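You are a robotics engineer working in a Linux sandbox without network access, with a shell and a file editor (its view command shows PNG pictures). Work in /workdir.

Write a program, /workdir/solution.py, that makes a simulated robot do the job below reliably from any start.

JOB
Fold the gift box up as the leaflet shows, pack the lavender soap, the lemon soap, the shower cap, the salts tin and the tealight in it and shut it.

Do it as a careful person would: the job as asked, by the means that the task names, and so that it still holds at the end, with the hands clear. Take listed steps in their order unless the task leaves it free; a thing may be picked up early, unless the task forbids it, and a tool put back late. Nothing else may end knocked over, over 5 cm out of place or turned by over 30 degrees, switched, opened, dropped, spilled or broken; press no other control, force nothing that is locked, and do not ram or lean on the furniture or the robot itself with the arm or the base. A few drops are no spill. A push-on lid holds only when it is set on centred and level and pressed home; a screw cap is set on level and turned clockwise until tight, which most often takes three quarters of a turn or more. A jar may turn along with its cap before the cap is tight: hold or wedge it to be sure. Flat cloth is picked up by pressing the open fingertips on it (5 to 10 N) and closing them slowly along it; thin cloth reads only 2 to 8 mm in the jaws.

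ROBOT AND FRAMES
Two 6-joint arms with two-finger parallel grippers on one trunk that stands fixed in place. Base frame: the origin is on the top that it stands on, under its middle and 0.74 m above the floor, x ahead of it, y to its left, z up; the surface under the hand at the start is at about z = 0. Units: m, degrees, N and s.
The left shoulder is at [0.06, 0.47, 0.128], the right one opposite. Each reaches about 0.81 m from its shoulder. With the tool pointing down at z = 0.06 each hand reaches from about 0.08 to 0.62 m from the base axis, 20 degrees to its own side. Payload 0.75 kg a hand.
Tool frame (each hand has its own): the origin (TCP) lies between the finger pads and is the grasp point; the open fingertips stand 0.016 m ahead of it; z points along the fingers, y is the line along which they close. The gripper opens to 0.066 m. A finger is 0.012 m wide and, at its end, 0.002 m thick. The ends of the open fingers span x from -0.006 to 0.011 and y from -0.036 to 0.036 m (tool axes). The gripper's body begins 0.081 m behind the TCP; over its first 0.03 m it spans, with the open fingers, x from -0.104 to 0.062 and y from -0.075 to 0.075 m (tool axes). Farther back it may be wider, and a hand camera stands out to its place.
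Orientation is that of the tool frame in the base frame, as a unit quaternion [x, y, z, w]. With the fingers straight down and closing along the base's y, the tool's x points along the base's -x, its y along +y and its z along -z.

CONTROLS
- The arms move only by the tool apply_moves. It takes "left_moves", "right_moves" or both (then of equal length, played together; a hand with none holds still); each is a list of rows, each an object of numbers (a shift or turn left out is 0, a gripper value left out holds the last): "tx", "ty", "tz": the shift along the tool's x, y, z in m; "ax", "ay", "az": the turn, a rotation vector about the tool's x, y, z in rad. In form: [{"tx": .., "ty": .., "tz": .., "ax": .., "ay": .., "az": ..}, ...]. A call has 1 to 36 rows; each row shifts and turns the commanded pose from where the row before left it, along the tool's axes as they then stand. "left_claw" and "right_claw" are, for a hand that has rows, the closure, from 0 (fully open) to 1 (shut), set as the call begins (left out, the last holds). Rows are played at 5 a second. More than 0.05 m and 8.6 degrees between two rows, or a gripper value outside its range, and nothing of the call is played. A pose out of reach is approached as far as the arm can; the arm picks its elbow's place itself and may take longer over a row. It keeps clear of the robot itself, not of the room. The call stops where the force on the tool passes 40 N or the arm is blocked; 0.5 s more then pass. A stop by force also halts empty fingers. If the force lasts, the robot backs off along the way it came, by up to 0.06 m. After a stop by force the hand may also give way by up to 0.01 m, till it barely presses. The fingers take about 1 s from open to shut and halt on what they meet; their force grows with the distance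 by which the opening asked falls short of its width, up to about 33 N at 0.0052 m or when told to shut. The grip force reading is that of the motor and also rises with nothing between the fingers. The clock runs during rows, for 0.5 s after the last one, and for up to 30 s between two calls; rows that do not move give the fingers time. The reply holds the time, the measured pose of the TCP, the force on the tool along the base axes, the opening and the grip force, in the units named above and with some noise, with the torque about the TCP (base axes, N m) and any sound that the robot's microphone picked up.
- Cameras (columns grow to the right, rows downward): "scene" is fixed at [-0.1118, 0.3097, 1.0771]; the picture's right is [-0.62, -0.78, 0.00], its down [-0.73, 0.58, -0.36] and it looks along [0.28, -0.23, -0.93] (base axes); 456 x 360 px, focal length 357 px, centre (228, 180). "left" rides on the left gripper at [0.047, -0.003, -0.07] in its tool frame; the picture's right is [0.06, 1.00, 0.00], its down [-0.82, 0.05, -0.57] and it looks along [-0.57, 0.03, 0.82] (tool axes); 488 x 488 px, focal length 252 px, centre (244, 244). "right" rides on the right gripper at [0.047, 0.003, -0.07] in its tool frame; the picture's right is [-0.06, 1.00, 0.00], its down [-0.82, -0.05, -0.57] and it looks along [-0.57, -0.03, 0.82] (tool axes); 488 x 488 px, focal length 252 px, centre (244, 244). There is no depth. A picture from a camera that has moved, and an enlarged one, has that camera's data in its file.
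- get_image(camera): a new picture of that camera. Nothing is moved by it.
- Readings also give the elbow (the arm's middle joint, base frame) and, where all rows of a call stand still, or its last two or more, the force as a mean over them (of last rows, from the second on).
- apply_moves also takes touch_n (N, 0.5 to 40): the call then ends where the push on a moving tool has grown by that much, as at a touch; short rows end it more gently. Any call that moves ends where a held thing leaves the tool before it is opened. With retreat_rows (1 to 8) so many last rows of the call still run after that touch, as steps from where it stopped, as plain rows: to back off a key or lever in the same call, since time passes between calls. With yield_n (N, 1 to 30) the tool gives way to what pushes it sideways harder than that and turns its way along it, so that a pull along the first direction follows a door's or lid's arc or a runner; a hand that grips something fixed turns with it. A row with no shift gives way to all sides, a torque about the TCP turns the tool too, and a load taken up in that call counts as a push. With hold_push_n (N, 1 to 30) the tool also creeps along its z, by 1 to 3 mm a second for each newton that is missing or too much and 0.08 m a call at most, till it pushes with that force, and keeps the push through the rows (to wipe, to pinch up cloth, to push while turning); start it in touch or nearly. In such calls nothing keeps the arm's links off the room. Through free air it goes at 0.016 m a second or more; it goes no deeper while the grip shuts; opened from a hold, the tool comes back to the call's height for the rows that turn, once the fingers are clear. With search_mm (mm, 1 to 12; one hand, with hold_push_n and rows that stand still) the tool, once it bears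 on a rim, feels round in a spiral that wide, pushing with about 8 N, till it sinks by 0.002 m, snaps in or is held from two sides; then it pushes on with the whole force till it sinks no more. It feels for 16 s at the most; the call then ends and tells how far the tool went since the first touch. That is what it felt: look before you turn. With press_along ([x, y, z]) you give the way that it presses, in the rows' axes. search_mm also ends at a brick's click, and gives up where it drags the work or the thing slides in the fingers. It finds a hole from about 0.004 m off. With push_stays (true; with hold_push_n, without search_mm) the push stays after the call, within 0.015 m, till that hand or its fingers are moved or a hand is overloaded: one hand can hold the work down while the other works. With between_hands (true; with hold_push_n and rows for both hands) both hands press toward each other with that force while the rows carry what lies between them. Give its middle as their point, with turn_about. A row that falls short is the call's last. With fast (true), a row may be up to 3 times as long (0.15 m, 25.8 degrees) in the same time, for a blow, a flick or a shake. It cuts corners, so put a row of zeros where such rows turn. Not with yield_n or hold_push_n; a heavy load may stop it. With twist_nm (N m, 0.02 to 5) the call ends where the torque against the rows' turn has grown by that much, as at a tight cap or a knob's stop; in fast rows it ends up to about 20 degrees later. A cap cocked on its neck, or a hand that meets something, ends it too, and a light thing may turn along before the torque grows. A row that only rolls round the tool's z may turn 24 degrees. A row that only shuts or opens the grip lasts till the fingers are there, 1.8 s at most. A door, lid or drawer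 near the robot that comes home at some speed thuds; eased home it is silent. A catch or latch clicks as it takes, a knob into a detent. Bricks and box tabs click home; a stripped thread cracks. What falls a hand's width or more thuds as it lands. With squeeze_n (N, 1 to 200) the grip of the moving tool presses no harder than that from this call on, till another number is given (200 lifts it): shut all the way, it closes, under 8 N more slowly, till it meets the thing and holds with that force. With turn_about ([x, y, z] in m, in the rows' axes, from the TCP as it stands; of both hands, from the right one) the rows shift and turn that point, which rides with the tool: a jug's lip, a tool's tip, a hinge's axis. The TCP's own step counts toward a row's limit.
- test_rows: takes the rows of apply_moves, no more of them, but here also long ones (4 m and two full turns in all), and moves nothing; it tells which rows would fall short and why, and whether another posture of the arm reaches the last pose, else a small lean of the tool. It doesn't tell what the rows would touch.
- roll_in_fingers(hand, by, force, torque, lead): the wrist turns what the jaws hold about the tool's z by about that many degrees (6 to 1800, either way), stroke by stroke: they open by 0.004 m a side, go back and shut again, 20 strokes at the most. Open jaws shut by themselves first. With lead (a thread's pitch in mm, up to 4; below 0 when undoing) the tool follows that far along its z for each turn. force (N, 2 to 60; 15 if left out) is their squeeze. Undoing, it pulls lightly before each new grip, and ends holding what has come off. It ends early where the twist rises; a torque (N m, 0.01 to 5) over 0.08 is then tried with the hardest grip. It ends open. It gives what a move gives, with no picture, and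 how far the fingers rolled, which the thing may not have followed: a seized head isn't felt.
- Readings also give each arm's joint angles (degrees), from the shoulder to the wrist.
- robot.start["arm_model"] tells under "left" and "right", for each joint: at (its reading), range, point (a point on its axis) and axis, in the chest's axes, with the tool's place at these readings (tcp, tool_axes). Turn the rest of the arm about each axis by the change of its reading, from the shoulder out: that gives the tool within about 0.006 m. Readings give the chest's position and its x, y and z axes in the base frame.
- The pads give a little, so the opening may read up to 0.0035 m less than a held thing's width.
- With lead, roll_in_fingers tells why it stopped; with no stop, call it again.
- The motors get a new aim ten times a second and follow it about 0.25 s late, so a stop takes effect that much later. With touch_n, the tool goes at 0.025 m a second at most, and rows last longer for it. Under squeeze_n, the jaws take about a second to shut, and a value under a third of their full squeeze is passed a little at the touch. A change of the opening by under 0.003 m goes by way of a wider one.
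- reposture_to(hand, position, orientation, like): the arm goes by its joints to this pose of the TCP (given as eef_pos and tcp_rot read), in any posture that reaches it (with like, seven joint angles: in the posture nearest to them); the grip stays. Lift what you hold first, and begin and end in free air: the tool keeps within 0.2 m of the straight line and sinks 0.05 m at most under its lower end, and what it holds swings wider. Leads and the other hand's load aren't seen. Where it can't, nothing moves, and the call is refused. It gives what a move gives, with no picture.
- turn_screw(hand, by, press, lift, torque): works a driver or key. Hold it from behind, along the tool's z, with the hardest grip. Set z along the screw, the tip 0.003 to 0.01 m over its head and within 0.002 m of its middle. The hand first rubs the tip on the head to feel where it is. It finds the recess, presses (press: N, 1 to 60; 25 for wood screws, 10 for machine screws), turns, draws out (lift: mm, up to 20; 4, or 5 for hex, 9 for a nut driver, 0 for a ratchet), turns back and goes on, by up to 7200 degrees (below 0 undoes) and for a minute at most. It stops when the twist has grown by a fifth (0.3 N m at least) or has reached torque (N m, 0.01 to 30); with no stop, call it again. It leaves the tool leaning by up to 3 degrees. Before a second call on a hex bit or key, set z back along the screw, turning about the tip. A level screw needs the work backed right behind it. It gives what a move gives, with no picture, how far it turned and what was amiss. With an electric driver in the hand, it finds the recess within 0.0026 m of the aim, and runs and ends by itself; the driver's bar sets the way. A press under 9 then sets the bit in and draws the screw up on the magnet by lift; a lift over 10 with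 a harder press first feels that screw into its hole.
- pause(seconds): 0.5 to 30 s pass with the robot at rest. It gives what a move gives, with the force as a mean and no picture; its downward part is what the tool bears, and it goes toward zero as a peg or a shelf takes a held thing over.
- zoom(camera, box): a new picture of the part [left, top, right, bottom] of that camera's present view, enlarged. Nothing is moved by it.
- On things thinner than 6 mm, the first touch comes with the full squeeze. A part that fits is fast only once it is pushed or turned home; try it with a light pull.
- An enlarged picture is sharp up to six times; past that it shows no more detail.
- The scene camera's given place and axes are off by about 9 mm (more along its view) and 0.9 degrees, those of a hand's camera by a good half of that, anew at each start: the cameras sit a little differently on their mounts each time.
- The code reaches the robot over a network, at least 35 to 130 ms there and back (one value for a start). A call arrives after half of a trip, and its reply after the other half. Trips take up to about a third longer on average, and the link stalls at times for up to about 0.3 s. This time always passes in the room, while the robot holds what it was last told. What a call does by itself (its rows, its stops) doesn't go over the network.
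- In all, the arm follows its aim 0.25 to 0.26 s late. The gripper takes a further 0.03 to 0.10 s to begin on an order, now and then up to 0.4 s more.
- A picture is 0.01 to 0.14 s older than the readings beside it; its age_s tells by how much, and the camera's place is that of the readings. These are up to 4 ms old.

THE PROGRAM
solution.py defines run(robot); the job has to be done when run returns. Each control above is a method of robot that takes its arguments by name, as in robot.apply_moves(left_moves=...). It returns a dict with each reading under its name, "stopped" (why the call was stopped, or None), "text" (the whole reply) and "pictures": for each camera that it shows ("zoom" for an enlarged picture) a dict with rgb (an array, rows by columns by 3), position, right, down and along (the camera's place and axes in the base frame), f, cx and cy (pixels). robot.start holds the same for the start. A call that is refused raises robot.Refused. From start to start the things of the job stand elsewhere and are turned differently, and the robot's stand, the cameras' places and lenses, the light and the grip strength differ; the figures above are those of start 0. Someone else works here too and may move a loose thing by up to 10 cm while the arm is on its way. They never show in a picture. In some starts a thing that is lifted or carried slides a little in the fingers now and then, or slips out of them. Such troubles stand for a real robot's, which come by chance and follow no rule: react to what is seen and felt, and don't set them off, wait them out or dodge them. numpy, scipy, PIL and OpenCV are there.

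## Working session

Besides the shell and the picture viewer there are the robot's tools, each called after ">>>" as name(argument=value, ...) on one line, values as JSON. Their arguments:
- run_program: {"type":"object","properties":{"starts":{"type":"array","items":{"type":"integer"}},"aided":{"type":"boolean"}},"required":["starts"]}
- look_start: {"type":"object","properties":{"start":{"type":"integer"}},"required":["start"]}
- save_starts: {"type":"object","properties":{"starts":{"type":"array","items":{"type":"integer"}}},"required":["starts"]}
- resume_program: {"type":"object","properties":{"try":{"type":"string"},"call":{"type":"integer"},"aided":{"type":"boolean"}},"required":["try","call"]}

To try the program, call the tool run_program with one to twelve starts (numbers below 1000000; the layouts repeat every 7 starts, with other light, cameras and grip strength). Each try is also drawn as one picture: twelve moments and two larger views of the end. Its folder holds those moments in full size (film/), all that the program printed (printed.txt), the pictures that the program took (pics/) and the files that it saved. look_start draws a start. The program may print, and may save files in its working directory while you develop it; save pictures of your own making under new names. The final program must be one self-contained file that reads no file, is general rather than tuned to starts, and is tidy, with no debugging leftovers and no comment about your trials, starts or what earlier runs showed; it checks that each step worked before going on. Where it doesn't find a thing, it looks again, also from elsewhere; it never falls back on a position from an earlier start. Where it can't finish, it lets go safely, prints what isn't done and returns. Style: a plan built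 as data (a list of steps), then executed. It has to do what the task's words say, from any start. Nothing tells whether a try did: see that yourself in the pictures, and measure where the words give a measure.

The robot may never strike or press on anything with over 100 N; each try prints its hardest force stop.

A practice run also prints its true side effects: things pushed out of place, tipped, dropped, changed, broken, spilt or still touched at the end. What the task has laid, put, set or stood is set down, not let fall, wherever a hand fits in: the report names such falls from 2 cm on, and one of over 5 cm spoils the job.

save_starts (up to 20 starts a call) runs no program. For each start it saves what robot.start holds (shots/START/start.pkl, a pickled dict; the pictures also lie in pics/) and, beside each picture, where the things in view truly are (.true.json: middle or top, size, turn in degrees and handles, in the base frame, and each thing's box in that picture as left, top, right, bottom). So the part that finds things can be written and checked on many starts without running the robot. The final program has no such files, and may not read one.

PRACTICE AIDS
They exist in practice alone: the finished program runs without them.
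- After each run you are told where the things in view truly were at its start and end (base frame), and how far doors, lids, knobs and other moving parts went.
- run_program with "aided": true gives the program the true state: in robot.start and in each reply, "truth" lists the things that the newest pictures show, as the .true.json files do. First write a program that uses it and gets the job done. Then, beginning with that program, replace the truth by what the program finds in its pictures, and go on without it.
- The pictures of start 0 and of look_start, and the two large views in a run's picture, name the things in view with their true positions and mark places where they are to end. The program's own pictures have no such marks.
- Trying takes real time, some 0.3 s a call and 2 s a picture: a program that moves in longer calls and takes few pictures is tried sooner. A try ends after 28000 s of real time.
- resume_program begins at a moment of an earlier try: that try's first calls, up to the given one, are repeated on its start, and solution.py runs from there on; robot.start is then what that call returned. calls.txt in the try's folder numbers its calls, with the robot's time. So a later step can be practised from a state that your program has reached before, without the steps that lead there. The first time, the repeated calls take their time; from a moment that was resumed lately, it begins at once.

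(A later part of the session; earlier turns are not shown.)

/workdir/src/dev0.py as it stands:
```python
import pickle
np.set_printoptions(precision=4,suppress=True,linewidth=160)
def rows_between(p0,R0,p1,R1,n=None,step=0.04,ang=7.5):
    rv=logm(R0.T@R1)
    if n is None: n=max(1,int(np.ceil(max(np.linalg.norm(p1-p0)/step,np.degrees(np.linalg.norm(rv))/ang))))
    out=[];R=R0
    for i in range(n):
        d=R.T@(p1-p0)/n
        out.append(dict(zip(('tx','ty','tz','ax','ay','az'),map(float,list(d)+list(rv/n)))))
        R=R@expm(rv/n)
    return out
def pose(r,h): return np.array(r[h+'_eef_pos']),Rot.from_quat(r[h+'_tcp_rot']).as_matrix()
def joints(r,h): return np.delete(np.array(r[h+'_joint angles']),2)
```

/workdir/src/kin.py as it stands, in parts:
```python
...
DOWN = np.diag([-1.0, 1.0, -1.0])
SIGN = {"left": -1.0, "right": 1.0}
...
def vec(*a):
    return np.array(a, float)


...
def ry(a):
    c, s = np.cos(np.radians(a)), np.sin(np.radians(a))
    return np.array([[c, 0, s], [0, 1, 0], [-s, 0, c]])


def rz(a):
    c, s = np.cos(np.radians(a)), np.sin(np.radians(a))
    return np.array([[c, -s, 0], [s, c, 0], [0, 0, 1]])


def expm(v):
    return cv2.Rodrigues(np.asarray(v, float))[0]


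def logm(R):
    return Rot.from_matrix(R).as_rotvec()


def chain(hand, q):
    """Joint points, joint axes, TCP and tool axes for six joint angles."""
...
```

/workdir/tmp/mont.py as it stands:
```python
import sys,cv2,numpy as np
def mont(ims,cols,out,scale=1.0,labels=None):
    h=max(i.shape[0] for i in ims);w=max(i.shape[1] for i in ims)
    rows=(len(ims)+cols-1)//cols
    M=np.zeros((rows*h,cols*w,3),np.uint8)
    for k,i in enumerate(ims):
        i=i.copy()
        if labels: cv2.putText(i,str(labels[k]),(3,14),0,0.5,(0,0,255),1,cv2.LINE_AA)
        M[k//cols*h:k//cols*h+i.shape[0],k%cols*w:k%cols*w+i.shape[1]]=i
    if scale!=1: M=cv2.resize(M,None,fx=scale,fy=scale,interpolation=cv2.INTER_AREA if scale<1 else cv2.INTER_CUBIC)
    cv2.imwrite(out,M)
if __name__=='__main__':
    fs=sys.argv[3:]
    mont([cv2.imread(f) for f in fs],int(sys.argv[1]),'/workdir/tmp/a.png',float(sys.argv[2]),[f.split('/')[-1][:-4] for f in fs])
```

View /workdir/tmp/a.png

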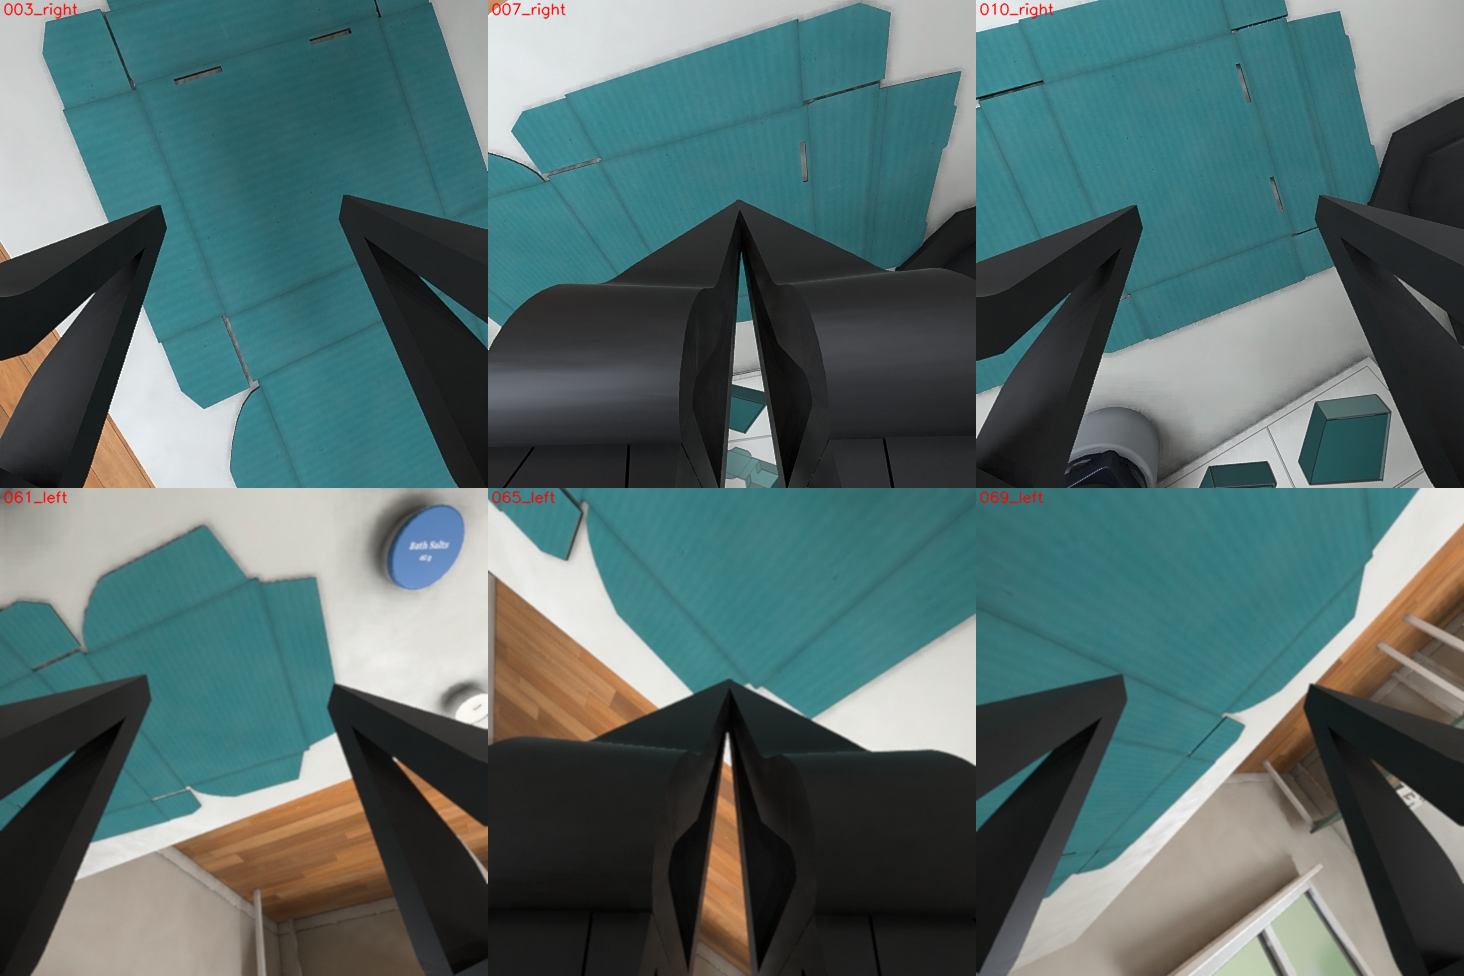

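```bash
cd /workdir && cat > src/card.py <<'EOF'


# ---------------------------------------------------------------- the blank
# Box frame: origin under the middle of the floor panel, +y toward the lid, z up.
CARD = 0.003
HX, HY, WALL = 0.1015, 0.0915, 0.053
EAR_Y, TOP_Y, INNER_Y, LID_Y, FLAP_Y, WING_X = 0.0885, 0.1445, 0.151, 0.145, 0.3175, 0.0975


def make_panels():
    """name: (parent, point on the crease, crease axis, outline); folding up turns about the axis."""
    def both(half):
        return [(x, y) for x, y in half] + [(-x, y) for x, y in half[::-1]]
    panels = {
        "floor": (None, None, None, both([(HX, -HY), (HX, HY)])),
        "front": ("floor", (0, -HY), (-1, 0), both([(0.1028, -TOP_Y), (0.1028, -HY)])),
        "top": ("front", (0, -TOP_Y), (-1, 0), both([(0.0988, -INNER_Y), (0.0988, -TOP_Y)])),
        "inner": ("top", (0, -INNER_Y), (-1, 0), both([(0.039, -0.2025), (0.040, -0.2055), (0.072, -0.2055),
                                                       (0.073, -0.2025), (0.097, -0.2025), (0.0988, -INNER_Y)])),
        "back": ("floor", (0, HY), (1, 0), both([(HX, HY), (HX, LID_Y)])),
        "lid": ("back", (0, LID_Y), (1, 0), both([(WING_X, LID_Y), (WING_X, FLAP_Y)])),
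        "flap": ("lid", (0, FLAP_Y), (1, 0), both([(0.0917, FLAP_Y), (0.0802, 0.3615)])),
    }
    for s, tag in ((1, "+"), (-1, "-")):
        def put(points, t=1):
            return [(s * x, t * y) for x, y in points][::s * t]
        panels["side" + tag] = ("floor", (s * HX, 0), (0, -s),
                                put([(HX, -EAR_Y), (0.1544, -EAR_Y), (0.1544, EAR_Y), (HX, EAR_Y)]))
        ear = [(0.1043, EAR_Y), (0.1524, EAR_Y), (0.1524, 0.1283), (0.1428, 0.1483), (0.1043, 0.1483)]
        panels["front ear" + tag] = ("side" + tag, (0, -EAR_Y), (-1, 0), put(ear, -1))
        panels["back ear" + tag] = ("side" + tag, (0, EAR_Y), (1, 0), put(ear))
        panels["wing" + tag] = ("lid", (s * WING_X, 0), (0, -s),
                                put([(WING_X, 0.1515), (0.110, 0.1555), (0.1215, 0.166), (0.132, 0.181),
                                     (0.1419, 0.200), (0.1419, 0.2925), (WING_X, 0.309)]))
    return panels


PANELS = make_panels()
NAMES = list(PANELS)
SLOTS = [[(a, -0.0878), (a, -0.0832), (b, -0.0832), (b, -0.0878)] for a, b in ((0.038, 0.0745), (-0.0745, -0.038))]


def frames(angles):
    """For each panel (R, t) that takes its flat coordinates into the box frame."""
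    out = {"floor": (np.eye(3), np.zeros(3))}
    for name, (parent, point, axis, _) in PANELS.items():
        if parent:
            turn = expm(np.radians(angles.get(name, 0.0)) * vec(*axis, 0))
            pivot = vec(*point, CARD / 2)
            R, t = out[parent]
            out[name] = (R @ turn, t + R @ (pivot - turn @ pivot))
    return out


def inside(outline, xy, margin=0.0):
    """Which points lie in the convex hull of an outline, at least margin from its rim."""
    hull = cv2.convexHull(np.float32(outline))[:, 0].astype(float)
    edge = np.roll(hull, -1, 0) - hull
    normal = np.c_[edge[:, 1], -edge[:, 0]] / np.linalg.norm(edge, axis=1)[:, None]
    return (xy @ normal.T - (hull * normal).sum(1) < -margin).all(1)


def make_samples(gap=0.005):
    """Points along the panels' edges: panel, place, outward normal, and whether it is a crease."""
    found = []
    rims = [(n, PANELS[n][3]) for n in NAMES] + [("floor", s) for s in SLOTS]
    for name, outline in rims:
        pts = np.array(outline)
        others = [n for n in NAMES if PANELS[n][0] == name or PANELS[name][0] == n]
        for a, b in zip(pts, np.roll(pts, -1, 0)):
            length = np.linalg.norm(b - a)
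            n = int(round(length / gap))
            normal = vec(b[1] - a[1], a[0] - b[0]) / length
            for k in range(n if length > 0.004 else 0):
                p = a + (b - a) * (k + 0.5) / n
                meets = [o for o in others if inside(PANELS[o][3], (p + 0.0005 * normal)[None])[0]]
                if not meets or meets[0] != PANELS[name][0]:
                    found.append((NAMES.index(name), *p, *normal, NAMES.index(meets[0]) if meets else -1))
    found = np.array(found)
    return found[:, 0].astype(int), found[:, 1:3], found[:, 3:5], found[:, 5].astype(int)


S_PANEL, S_XY, S_OUT, S_CREASE = make_samples()
EOF
cat > tmp/calib.py <<'EOF'
import sys
exec(open('/workdir/src/kin.py').read()+open('/workdir/src/card.py').read()+open('/workdir/src/dev0.py').read())
sys.path.insert(0,'/workdir/tmp')
from mont import mont
from scipy.optimize import least_squares
def proj(P,C,Rc,pic):
    d=(P-C)@Rc
    return np.c_[d[:,0]/d[:,2]*pic['f']+pic['cx'],d[:,1]/d[:,2]*pic['f']+pic['cy']],d[:,2]
def samp(im,uv): return cv2.remap(im,np.float32(uv[...,0]-.5),np.float32(uv[...,1]-.5),cv2.INTER_LINEAR,borderMode=cv2.BORDER_REPLICATE)
def fitcam(pic,c,yaw,draw=False):
    rgb=pic['rgb'].astype('f4'); teal=rgb[...,1]-rgb[...,0]; lum=rgb.mean(2)
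    dark=cv2.dilate(((rgb.max(2)<75)&(teal<18)).astype('u1'),np.ones((3,3)))
    dark=cv2.dilate(cv2.morphologyEx(dark,cv2.MORPH_OPEN,np.ones((9,9))),np.ones((5,5))).astype('f4')
    Rb=rz(yaw); C0=Rb.T@(pic['position']-c); R0=Rb.T@np.array([pic['right'],pic['down'],pic['along']]).T
    x=np.zeros(6)
    cam=lambda x:(C0+x[:3],expm(x[3:])@R0)
    out3=np.c_[S_OUT,np.zeros(len(S_OUT))]
    for rng in (30,20,14,10,6,4,3,3,3):
        C,Rc=cam(x)
        P=np.c_[S_XY,np.full(len(S_XY),CARD)]
        P[(((C-P)*out3).sum(1)>0)&(S_CREASE<0),2]=0
        uv,z=proj(P,C,Rc,pic)
        tang=proj(P+0.001*np.c_[-S_OUT[:,1],S_OUT[:,0],0*z],C,Rc,pic)[0]-uv
        n=np.c_[tang[:,1],-tang[:,0]]; n/=np.linalg.norm(n,axis=1)[:,None]
        n*=np.sign(((proj(P+0.001*out3,C,Rc,pic)[0]-uv)*n).sum(1))[:,None]
        tang/=np.linalg.norm(tang,axis=1)[:,None]
        free=np.ones(len(P),bool)
        for nm in NAMES: free&=~inside(PANELS[nm][3],S_XY+0.004*S_OUT)
        ok=(z>0.02)&(uv>4).all(1)&(uv<484).all(1)&((free&(S_CREASE<0))|((S_CREASE>=0)&(rng<=4)))
        ts=np.arange(-rng-3,rng+3.01,.5)
        U=uv[:,None]+ts[None,:,None]*n[:,None]
        T=np.mean([samp(teal,U+k*tang[:,None]) for k in(-1.5,0,1.5)],0); L=np.mean([samp(lum,U+k*tang[:,None]) for k in(-3,-1.5,0,1.5,3)],0); D=samp(dark,U)
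        g=(T[:,4:-8]+T[:,5:-7]-T[:,7:-5]-T[:,8:-4])/2
        cr=((L[:,:-12]+L[:,12:])/2-(L[:,5:-7]+L[:,6:-6]+L[:,7:-5])/3)*5
        g=np.where((S_CREASE>=0)[:,None],cr,g)
        g[D[:,6:-6]>0]=0
        k=np.clip((g*(1-.3*np.abs(ts[6:-6])/rng)).argmax(1),1,g.shape[1]-2); i=np.arange(len(k))
        a,b,cc=g[i,k-1],g[i,k],g[i,k+1]
        off=ts[6:-6][k]+.5*np.clip((a-cc)/(2*(a-2*b+cc)-1e-6),-1,1)
        ok&=(b>15)&(a>0)&(cc>0)
        tgt=uv+off[:,None]*n
        def res(x):
            r=((proj(P[ok],*cam(x),pic)[0]-tgt[ok])*n[ok]).sum(1)
            return np.r_[r,x[:3]/0.01*.3,x[3:]/0.06*.3]
        s=least_squares(res,x,loss='cauchy',f_scale=max(.5,rng/6),x_scale=[.01]*3+[.05]*3); x=s.x
    C,Rc=cam(x); r=res(x)[:-6]
    cov=np.linalg.inv(s.jac.T@s.jac)
    im=None
    if draw:
        im=np.ascontiguousarray(pic['rgb'][...,::-1])
        for u,o in zip(proj(P,C,Rc,pic)[0],ok):
            if np.abs(u).max()<1e3: cv2.circle(im,tuple(np.int32((u-.5)*16)),16,(0,255,255) if o else (0,0,255),-1,cv2.LINE_AA,4)
    return Rb@C+c,Rb@Rc,ok.sum(),np.median(np.abs(r)),np.sqrt(np.diag(cov)),im,(np.nonzero(ok)[0],r,z[ok],n[ok])
if __name__=='__main__':
  allr=[]
  for run in ('006_start4','006_start11'):
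    log=pickle.load(open(f'/workdir/runs/{run}/log.pkl','rb')); ims=[]
    for r in log:
        h=r['hand']; pic=r['pictures'][h]
        C,Rc,n,m,sd,im,det=fitcam(pic,vec(.229,-.2025,0),-8.2,True); ims.append(im)
        p,R=pose(r,h); R0=np.array([pic['right'],pic['down'],pic['along']]).T
        dR=Rc@R0.T; pt=C+dR@(p-pic['position'])
        print(h[0],n,round(m,2),'tcp',np.round((pt-p)*1000,1),'rot(tool)',np.round(R.T@np.degrees(logm(dR)),1),'sd',np.round(sd[:3].max()*1000,1),np.round(joints(r,h)))
        allr.append(dict(run=run,h=h,C=C,Rc=Rc,n=n,m=m,sd=sd,q=joints(r,h),p=p,R=R,C0=pic['position'],R0=R0,det=det,cmd=r['cmd']))
    mont(ims[::3],4,f'/workdir/tmp/{run}.png',.8)
  pickle.dump(allr,open('/workdir/tmp/cal.pkl','wb'))
EOF
python3 tmp/calib.py
```

```text
r 327 0.2 tcp [ 3.2 -3.  -1.3] rot(tool) [-0.9  0.2  1.9] sd 0.5 [ 50.  33.  71.  -1. 111. -19.]
r 347 0.17 tcp [ 2.1  2.8 -3. ] rot(tool) [-0.1 -0.4  2.3] sd 0.6 [  40.   -1.  105.    1.   77. -124.]
r 381 0.19 tcp [ 4.4  0.8 -2.7] rot(tool) [-0.6 -0.3  2.2] sd 0.8 [ 85.  -0. 106. -24.  93. -73.]
r 242 0.19 tcp [ 2.2  2.2 -2.5] rot(tool) [-0.2 -0.3  2.2] sd 0.9 [ 61.  -1. 106.   5.  77. -98.]
r 370 0.24 tcp [ 4.4 -1.  -1.9] rot(tool) [-0.7 -0.3  2. ] sd 0.5 [ 66.  34.  72. -18. 116. -69.]
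r 258 0.24 tcp [ 3.3  2.  -3.9] rot(tool) [-0.5 -0.7  2.1] sd 0.5 [  26.   18.  100.   12.   86. -101.]
r 200 0.12 tcp [ 2.8  3.2 -2.7] rot(tool) [-0.3 -0.4  2.4] sd 0.7 [  46.  -16.  135.   18.   58. -101.]
r 168 0.27 tcp [ 3.6  1.8 -2.5] rot(tool) [-0.3 -0.4  2.3] sd 1.0 [  58.   21.   80.   -1.   85. -102.]
r 424 0.19 tcp [ 4.7 -2.  -1.9] rot(tool) [-0.6  0.5  2.3] sd 0.4 [ 78.   9. 101. -15.  87.  -6.]
r 277 0.17 tcp [ 3.8  0.2 -1.8] rot(tool) [-0.6 -0.2  2. ] sd 0.9 [ 39.  43.  49.  29. 109. -58.]
r 316 0.19 tcp [ 2.5 -2.1 -3.2] rot(tool) [-0.6  0.6  2.4] sd 0.8 [ 45.  -9. 118.   0.  71.  -1.]
r 227 0.17 tcp [ 0.8 -0.6 -1.5] rot(tool) [-0.3  0.5  2.4] sd 0.9 [40. 13. 96. 33. 71.  6.]
r 297 0.14 tcp [ 4.5 -3.3 -0.8] rot(tool) [0.  0.8 2.4] sd 0.6 [ 83.  13. 112. -36.  76.  45.]
r 211 0.34 tcp [ 2.  -2.2 -1.4] rot(tool) [-0.2  0.7  2.1] sd 0.9 [ 62.  35.  59.  14. 105.  21.]
r 336 0.18 tcp [ 1.3 -0.5 -2.3] rot(tool) [-0.8  0.3  2.3] sd 0.4 [ 36.  14. 110.  34.  81. -18.]
r 258 0.24 tcp [ 3.1  1.  -3.1] rot(tool) [-0.7  0.1  2.4] sd 0.6 [ 21. -17. 137.  19.  60. -56.]
l 228 0.2 tcp [ 8.  -2.2 -1.6] rot(tool) [ 0.9 -0.8 -2.5] sd 0.8 [ 70.  31.  68. -10.  79.  31.]
l 213 0.17 tcp [-0.5  3.8 -9.9] rot(tool) [ 1.3 -0.5 -2.1] sd 0.8 [48. 17. 97. 40. 76. 51.]
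l 399 0.21 tcp [ 5.8 -9.  -3.4] rot(tool) [-0.3 -1.4 -2.6] sd 0.6 [ 57.  24.  83.  -0.  74. -18.]
l 147 0.36 tcp [ 4.2 -6.2 -2.2] rot(tool) [-0.1 -1.9 -2.4] sd 1.2 [63. 17. 82. -4. 79. -3.]
l 563 0.28 tcp [ 4.1 -8.9 -3.7] rot(tool) [-0.2 -1.5 -2.6] sd 0.4 [65. 11. 98.  8. 70. -6.]
l 266 0.22 tcp [ 3.9 -7.1 -0.8] rot(tool) [-0.5 -1.8 -2.5] sd 1.2 [ 59.  -1. 104.   7.  62.  -5.]
l 401 0.27 tcp [ 3.8 -1.8 -5.7] rot(tool) [ 0.2 -1.3 -2.5] sd 0.8 [ 68.  36.  50.   3. 108.  29.]
l 82 0.15 tcp [  1.  -13.4  -4.1] rot(tool) [-0.5 -1.4 -2.6] sd 1.5 [ 61.  34.  70.  -6.  72. -54.]
l 404 0.19 tcp [ 4.8 -1.8 -3.3] rot(tool) [ 0.4 -1.  -2.6] sd 0.5 [77. 33. 58. -1. 91. 45.]
l 80 0.25 tcp [ 7.1 -5.4 -3.9] rot(tool) [ 0.7 -1.6 -2.5] sd 4.4 [ 68.  37.  57. -19.  98.  -2.]
l 393 0.21 tcp [ -2.9 -12.1   3.9] rot(tool) [-1.1 -1.1 -2.9] sd 0.8 [ 72.  22.  91. -10.  35. -47.]
l 189 0.38 tcp [ 4.3 -6.  -4. ] rot(tool) [ 0.1 -1.5 -2.4] sd 1.7 [ 69.  38.  48.  -5. 102.  -2.]
l 161 0.27 tcp [ 1.6  5.3 -4. ] rot(tool) [ 0.7 -0.  -2.8] sd 1.1 [65. 14. 91.  1. 74. 91.]
l 131 0.3 tcp [ 2.7  3.8 -0.5] rot(tool) [ 0.9 -0.6 -2.9] sd 0.5 [ 86.  37.  66. -23.  88.  88.]
l 207 0.19 tcp [ 3.8  1.4 -2. ] rot(tool) [ 0.4 -0.6 -2.7] sd 0.9 [66. 45. 47.  9. 65. 63.]
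l 129 0.17 tcp [ 4.4  5.1 -2.2] rot(tool) [ 1.1  0.3 -2.6] sd 1.6 [66. 31. 63. -1. 77. 74.]
r 251 0.3 tcp [-0.8  2.9  6.8] rot(tool) [-1.1  0.6  2.2] sd 0.6 [ 59.  43.  55.   1. 112.   5.]
r 133 0.13 tcp [ 0.9 -4.9  6. ] rot(tool) [-0.7  0.2  2.6] sd 1.1 [ 71.   5. 105.  -2.  66. -76.]
r 356 0.16 tcp [-1.9 -2.   6.5] rot(tool) [-0.9  0.   2.4] sd 0.6 [ 62.  18.  85.  -5.  90. -44.]
r 194 0.2 tcp [-3.5  2.4  2.5] rot(tool) [-0.2  0.8  2.6] sd 1.1 [ 77.  30.  68. -25.  82.  47.]
r 223 0.19 tcp [-1.2  1.7  7.4] rot(tool) [-0.3  0.4  2.8] sd 1.0 [ 53.   4. 117.  29.  36.  39.]
r 81 0.14 tcp [-2.5 -2.1  2.4] rot(tool) [-0.9  0.   2.4] sd 1.3 [ 74.  41.  57. -24.  82.   1.]
r 234 0.22 tcp [-4.2  1.8  4.4] rot(tool) [-0.3  0.6  2.6] sd 0.8 [ 72.  22.  79. -12.  74.  38.]
r 281 0.22 tcp [-2.   4.8  3.4] rot(tool) [-0.1  0.8  2.3] sd 0.6 [ 82.  36.  54. -19.  99.  74.]
r 321 0.17 tcp [-1.   3.2  6.8] rot(tool) [-1.   0.3  2.6] sd 0.9 [ -4. -17. 137.  28.  72. -23.]
r 53 0.62 tcp [  -2.6  -73.5 -126. ] rot(tool) [ 32.3 -18.7   2.6] sd 1.9 [ 65.   4. 104. -24.  90.   4.]
r 221 0.21 tcp [ 0.6 -3.4  5.5] rot(tool) [-1.   0.2  2.2] sd 1.4 [ 78.  22.  72.  -5.  85. -69.]
r 176 0.2 tcp [ 3.  -4.3  4. ] rot(tool) [-0.2 -0.4  2.7] sd 0.3 [  39.   10.  109.   17.   62. -131.]
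r 233 0.22 tcp [-2.2 -0.7  5.5] rot(tool) [-0.9  0.7  2.4] sd 0.9 [ 72.  40.  52.  -7.  91. -18.]
r 277 0.18 tcp [-5.1 -0.8  2.6] rot(tool) [-0.2  0.4  2.8] sd 0.8 [ 74.   5. 102. -15.  55.  25.]
r 502 0.24 tcp [-4.8 -1.6  2.5] rot(tool) [-0.6  0.4  2.7] sd 0.4 [ 67. -29. 144. -10.  54.  -1.]
r 182 0.18 tcp [-0.1 -5.4  5.7] rot(tool) [-0.7 -0.4  2.6] sd 1.0 [ 83.   6. 104. -20.  78. -53.]
l 367 0.28 tcp [-2.5 -3.8 -2.8] rot(tool) [-0.  -0.8 -2.2] sd 0.7 [70.  8. 90. -2. 83. 36.]
l 138 0.14 tcp [ 0.4 -0.3 -2.8] rot(tool) [ 1. -0. -2.] sd 1.3 [51. 12. 99.  6. 52. 77.]
l 302 0.22 tcp [-1.7 -4.2 -1.9] rot(tool) [-0.2 -0.5 -2.5] sd 1.1 [ 83.  34.  72. -35.  78.  33.]
l 415 0.27 tcp [ 1.6 -2.3 -2.7] rot(tool) [ 0.2 -0.5 -1.8] sd 0.5 [37. 33. 69. 40. 80. 10.]
l 367 0.35 tcp [ 0.5 -2.2 -1.7] rot(tool) [ 0.4 -0.4 -1.9] sd 0.5 [ 52.  11. 112.  47.  42.  32.]
l 137 0.16 tcp [ 1.9 -2.5 -0.8] rot(tool) [ 0.8  0.2 -2.1] sd 3.9 [74. 45. 51. 10. 52. 60.]
l 317 0.25 tcp [-0.8 -5.2 -0.5] rot(tool) [-0.2 -0.7 -2.2] sd 0.6 [68. 32. 74.  0. 66. -4.]
l 150 0.17 tcp [ 0.1 -4.5 -0.1] rot(tool) [ 0.1 -0.6 -2.2] sd 1.0 [67. 39. 56.  4. 75.  0.]
l 468 0.37 tcp [-1.5 -5.7 -2.8] rot(tool) [-0.3 -0.8 -2.3] sd 0.5 [67. 18. 93. -1. 72. -0.]
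l 208 0.3 tcp [-3.8 -6.9 -2.3] rot(tool) [-0.9 -0.8 -2.3] sd 1.0 [ 79.   2. 112. -13.  54.  -9.]
l 351 0.21 tcp [-4.  -5.4 -1.7] rot(tool) [-1.1  0.1 -1.8] sd 0.5 [  46.   38.   58.   17.   92. -121.]
l 50 0.25 tcp [ 47.6 -43.7 -49.5] rot(tool) [ 7.1 -9.9 12.8] sd 1.5 [ 54.  24.  94.  26.  44. -32.]
l 354 0.29 tcp [-1.3 -1.8 -0.4] rot(tool) [ 0.6 -0.  -2. ] sd 1.0 [66. 25. 74. 18. 55. 69.]
l 180 0.2 tcp [ 1.5 -5.3  0.6] rot(tool) [-0.5 -0.7 -2.1] sd 0.6 [ 57.  10. 117.  34.  29. -26.]
l 191 0.22 tcp [ 0.6 -0.7 -3.6] rot(tool) [ 0.7 -0.4 -1.8] sd 1.8 [ 51.  28.  58.   8. 100.  35.]
l 100 0.19 tcp [-2.4 -6.5 -3. ] rot(tool) [-2.2 -0.9 -2.2] sd 2.1 [ 61.  14.  99. -16.  50. -25.]
```

View /workdir/tmp/006_start4.png

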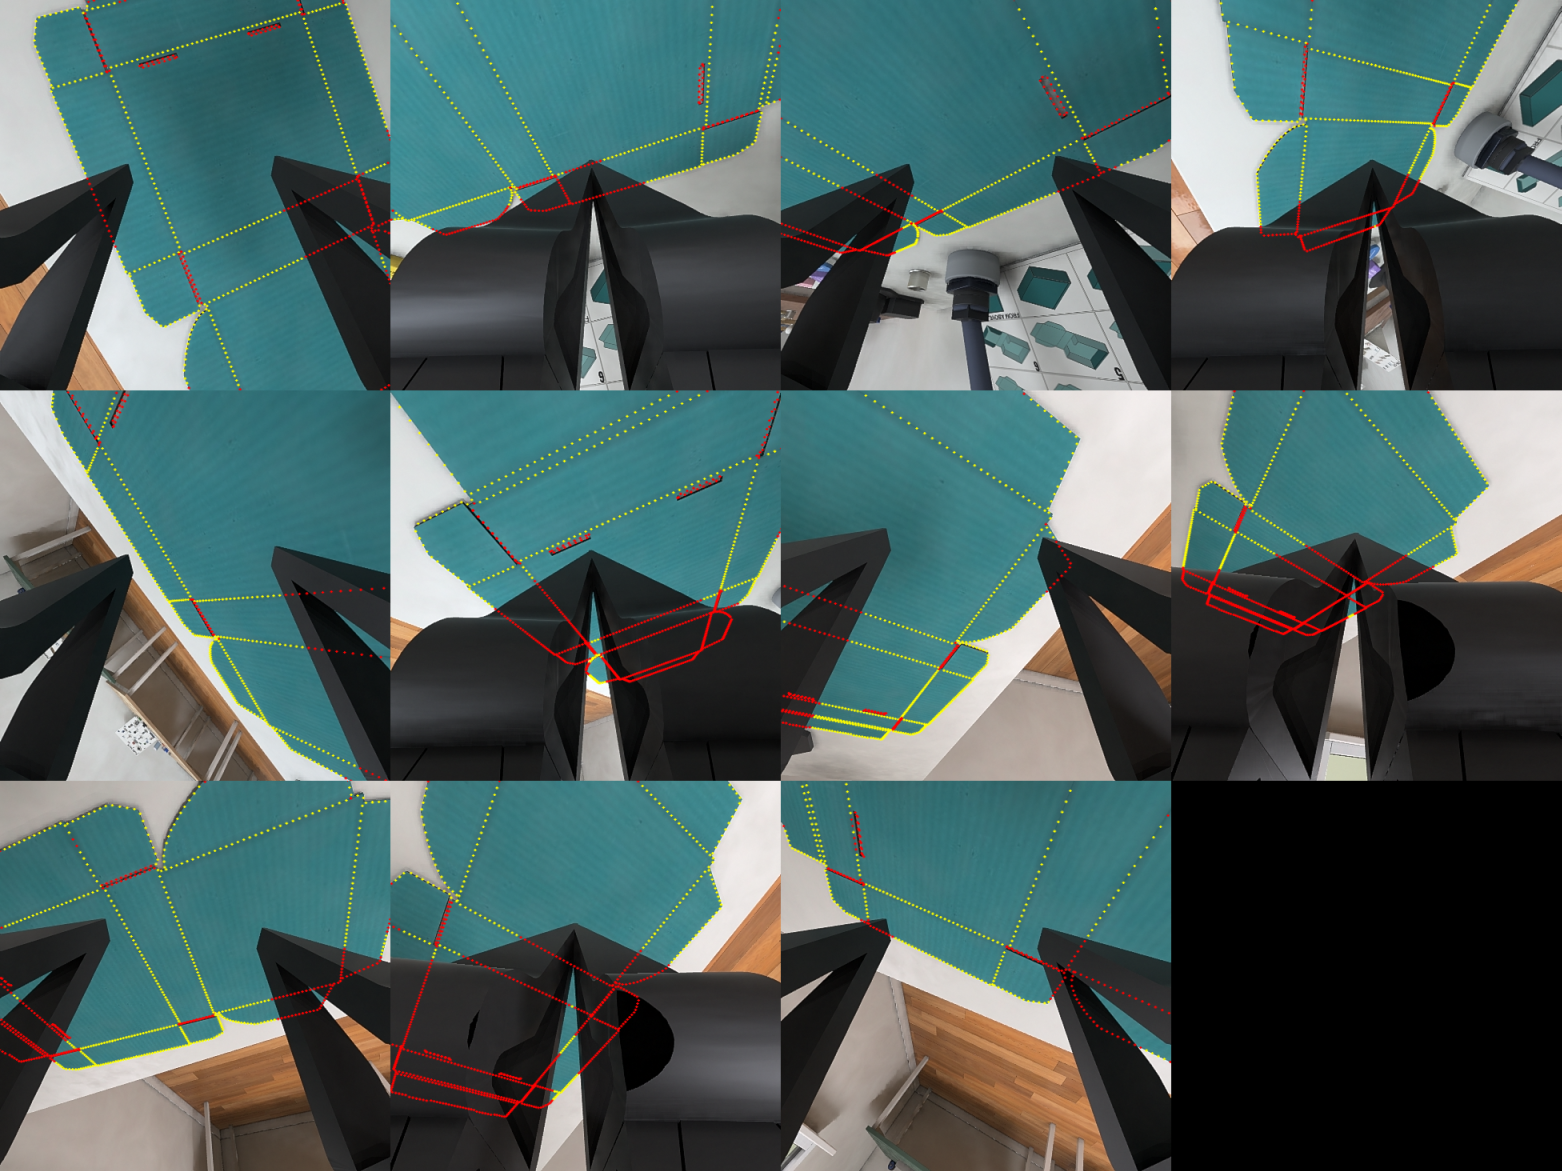

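```bash
cd /workdir && cat > tmp/cal2.py <<'EOF'
from calib import *
A=[a for a in pickle.load(open('/workdir/tmp/cal.pkl','rb')) if a['n']>120 and a['sd'][:3].max()<.002]
def torques(h,q):
    pts,ax,p,R=chain(h,q)
    m=[(0.8,(pts[1]+pts[2])/2*.4+pts[2]*.6,1),(0.8,(pts[2]+pts[3])/2,2),(0.9,pts[3]+R@vec(-.02,0,.09),5)]
    return np.array([sum(ax[j]@np.cross(c-pts[j],vec(0,0,-9.8*w)) for w,c,k in m if k>=j) for j in range(6)])
groups=sorted({(a['run'],a['h']) for a in A})
def predict(a,g,sh):
    pts,ax,p,R=chain(a['h'],a['q']); t=torques(a['h'],a['q'])
    dq=np.radians(g[:6]+sh[:6]*t+sh[6:12]*np.tanh(t/np.array([1,.3,.3,.05,.05,.03])))
    w=dq@ax; v=(np.cross(ax,a['C0']-pts)*dq[:,None]).sum(0)
    return a['C0']+v+a['R']@g[6:9]/1000, expm(w+a['R']@np.radians(g[9:12]))@a['R0']
def res(x,mode,full=False):
    sh=x[:12]*mode; out=[]
    for a in A:
        g=x[15+12*groups.index((a['run'],a['h'])):][:12]
        C,R=predict(a,g,sh)
        Rb=rz(x[14]); c=vec(.229,-.2025,0)
        Cm=c+Rb@(a['C']-c)+vec(x[12],x[13],0)/1000; Rm=Rb@a['Rc']
        tip=a['R0'].T@(a['p']-a['C0'])
        out.append(np.r_[(Cm+Rm@tip-C-R@tip)*1000,np.degrees(logm(Rm@R.T))/.2])
    if full: return np.array(out)
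    return np.r_[np.ravel(out),x[:12]/3,x[12:15]/.5,np.concatenate([x[15+12*i:][:12]/np.r_[[2]*6,[4]*3,[.5]*3] for i in range(len(groups))])]
for mode in (np.zeros(12),np.r_[np.ones(6),np.zeros(6)],np.ones(12)):
    s=least_squares(res,np.zeros(15+12*len(groups)),args=(mode,),loss='soft_l1')
    o=res(s.x,mode,True)
    print('rms',np.sqrt((o**2).mean(0))*[1,1,1,.2,.2,.2],'shared',np.round(s.x[:15],2))
    for i,g in enumerate(groups): print(g,np.round(s.x[15+12*i:][:12],2))
print(np.round(np.abs(o).max(0),1))
EOF
cd tmp; python3 cal2.py
```

```text
rms [0.7351 0.5512 0.6992 0.1817 0.2387 0.0975] shared [ 0.    0.    0.    0.    0.    0.    0.    0.    0.    0.    0.    0.   -0.   -2.85 -0.46]
('006_start11', 'left') [ 0.35  0.42 -0.78  0.24 -0.48  1.84 -2.6   1.06  2.62 -0.33  0.09 -0.1 ]
('006_start11', 'right') [-0.64 -0.12  0.06  0.45  0.37  2.19  2.14  3.74 -5.1  -0.32  0.16  0.07]
('006_start4', 'left') [ 0.32 -0.06 -0.21  0.31 -0.9   2.24 -7.27  4.92  5.14 -0.33 -0.32 -0.14]
('006_start4', 'right') [-0.73 -0.01 -0.01  0.48  0.45  1.84  0.68 -2.56  2.69 -0.02  0.11  0.13]
rms [0.7304 0.545  0.6587 0.187  0.2348 0.096 ] shared [ 0.   -0.01 -0.08 -0.12  0.09 -0.87  0.    0.   -0.   -0.   -0.   -0.    0.04 -2.8  -0.47]
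('006_start11', 'left') [ 0.35  0.51 -0.5   0.24 -0.5   1.85 -2.55  1.07  2.42 -0.33  0.08 -0.1 ]
('006_start11', 'right') [-0.65 -0.04  0.33  0.47  0.33  2.17  2.22  3.77 -5.26 -0.31  0.18  0.07]
('006_start4', 'left') [ 0.32  0.01  0.08  0.31 -0.94  2.23 -7.19  4.99  4.97 -0.34 -0.32 -0.14]
('006_start4', 'right') [-0.73  0.06  0.26  0.46  0.42  1.86  0.69 -2.54  2.49 -0.03  0.11  0.13]
rms [0.7366 0.5522 0.6571 0.185  0.2337 0.0969] shared [ 0.   -0.01 -0.08 -0.15  0.   -0.32  0.    0.12  0.06  0.01  0.03 -0.04  0.03 -2.79 -0.47]
('006_start11', 'left') [ 0.35  0.39 -0.54  0.24 -0.5   1.85 -2.55  1.07  2.41 -0.32  0.07 -0.1 ]
('006_start11', 'right') [-0.65 -0.16  0.29  0.47  0.34  2.16  2.22  3.76 -5.25 -0.31  0.18  0.07]
('006_start4', 'left') [ 0.32 -0.11  0.05  0.32 -0.95  2.23 -7.2   4.99  4.94 -0.34 -0.33 -0.14]
('006_start4', 'right') [-0.73 -0.06  0.21  0.46  0.43  1.86  0.68 -2.53  2.52 -0.03  0.11  0.13]
[1.9 1.4 2.1 3.1 3.4 1.3]
```

```bash
cd /workdir
cat src/kin.py src/dev0.py > solution.py; cat >> solution.py <<'EOF'
def run(robot):
    r=robot.start
    cmd={h:pose(r,h) for h in SIGN}
    log=[]
    def go(h,p,R,n=None,**k):
        nonlocal r
        r=robot.apply_moves(**{h+'_moves':rows_between(*cmd[h],p,R,n)},**k); cmd[h]=(p,R)
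        log.append(dict(h=h,cmd=(p,R),q=joints(r,h),t=r['t'],f=r[h+'_force'],pose=pose(r,h)))
    # left camera looks horizontally toward -y
    Rl=rz(-90)@ry(-55)@DOWN
    go('left',vec(.28,.1,.12),Rl)
    go('left',vec(.28,.1,.12),Rl,2)
    for yaw,claw in ((90,0.),(90,1.),(0,1.),(0,0.)):
        go('right',vec(.28,-.08,.13),rz(yaw)@DOWN,right_claw=claw)
        go('right',vec(.28,-.08,.13),rz(yaw)@DOWN,5)
        r.update(robot.get_image(camera='left'))
    go('left',vec(.3,.3,.2),DOWN)
    rng=np.random.default_rng(0)
    for p0 in (vec(.25,-.25,.08),vec(.22,.05,.08)):
        go('right',p0,rz(45)@DOWN)
        for ax in (2,1,0):
            for d in [1]*6+[-1]*10+[1]*4:
                go('right',cmd['right'][0]+np.eye(3)[ax]*d*.005,cmd['right'][1])
    pickle.dump(log,open('log.pkl','wb'))
EOF
```

```text
(no output)
```

>>> run_program(starts=[4])

```text
start 4: the program ran to its end; ended at 127 s after 137 calls; force stops 0; side effects: none; picture: runs/007_start4/film.png
truly, at the start (base frame, m): gift box middle [0.229, -0.203, 0.002], turned -8.0 degrees; lavender soap middle [0.191, 0.353, 0.01], turned 120.0 degrees; gift box inside top [0.229, -0.201, 0.003], turned -8.0 degrees; lemon soap middle [0.132, 0.243, 0.01], turned -162.0 degrees; shower cap middle [0.236, 0.468, 0.009], turned -178.0 degrees; salts tin middle [0.221, 0.24, 0.01], turned 62.0 degrees; tealight middle [0.394, 0.271, 0.009], turned 116.0 degrees; gift box right front ear middle [0.339, -0.337, 0.002], turned to -0.0 degrees (shut 90.0, open 0.0); gift box inner wall middle [0.204, -0.379, 0.002], turned to -0.0 degrees (shut 90.0, open 0.0); gift box wall top middle [0.208, -0.35, 0.002], turned to -0.0 degrees (shut 90.0, open 0.0); gift box front wall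 middle [0.212, -0.32, 0.002], turned to -0.0 degrees (shut 90.0, open 0.0); gift box right side middle [0.355, -0.221, 0.002], turned to 0.0 degrees (shut 90.0, open 0.0); gift box left front ear middle [0.085, -0.301, 0.002], turned to -0.0 degrees (shut 90.0, open 0.0); gift box right back ear middle [0.372, -0.105, 0.002], turned to 0.0 degrees (shut 90.0, open 0.0)
truly, at the end (base frame, m): gift box middle [0.229, -0.203, 0.002], turned -8.0 degrees; lavender soap middle [0.191, 0.353, 0.01], turned 120.0 degrees; gift box inside top [0.229, -0.201, 0.003], turned -8.0 degrees; lemon soap middle [0.132, 0.243, 0.01], turned -162.0 degrees; salts tin middle [0.221, 0.24, 0.01], turned 62.0 degrees; tealight middle [0.394, 0.271, 0.009], turned 116.0 degrees; gift box lid middle [0.261, 0.026, 0.002], turned to 0.0 degrees (shut 90.0, open 0.0); gift box left lid wing middle [0.145, 0.046, 0.002], turned to 0.0 degrees (shut 90.0, open 0.0); gift box lid flap middle [0.277, 0.133, 0.002], turned to 0.0 degrees (shut 90.0, open 0.0); gift box back wall middle [0.245, -0.086, 0.002], turned to -0.0 degrees (shut 90.0, open 0.0); gift box left back ear middle [0.118, -0.068, 0.002], turned to 0.0 degrees (shut 90.0, open 0.0); gift box right lid wing middle [0.378, 0.013, 0.002], turned to 0.0 degrees (shut 90.0, open 0.0); gift box right back ear middle [0.372, -0.105, 0.002], turned to 0.0 degrees (shut 90.0, open 0.0); socket cup middle [0.03, 0.16, 0.018], turned 82.0 degrees; gift box left side middle [0.102, -0.185, 0.002], turned to 0.0 degrees (shut 90.0, open 0.0); gift box right side middle [0.355, -0.221, 0.002], turned to 0.0 degrees (shut 90.0, open 0.0)
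truly, parts that move: gift box right front ear turns from 90 (shut) to 0 (open) degrees: -0 at the start, -0 to -0 on the way, -0 at the end; gift box inner wall turns from 90 (shut) to 0 (open) degrees: -0 at the start, -0 to -0 on the way, -0 at the end; gift box wall top turns from 90 (shut) to 0 (open) degrees: -0 at the start, -0 to -0 on the way, -0 at the end; gift box front wall turns from 90 (shut) to 0 (open) degrees: -0 at the start, -0 to -0 on the way, -0 at the end; gift box right side turns from 90 (shut) to 0 (open) degrees: 0 at the start, 0 to 0 on the way, 0 at the end; gift box left front ear turns from 90 (shut) to 0 (open) degrees: -0 at the start, -0 to -0 on the way, -0 at the end; gift box right back ear turns from 90 (shut) to 0 (open) degrees: 0 at the start, 0 to 0 on the way, 0 at the end; gift box lid flap turns from 90 (shut) to 0 (open) degrees: 0 at the start, 0 to 0 on the way, 0 at the end
```

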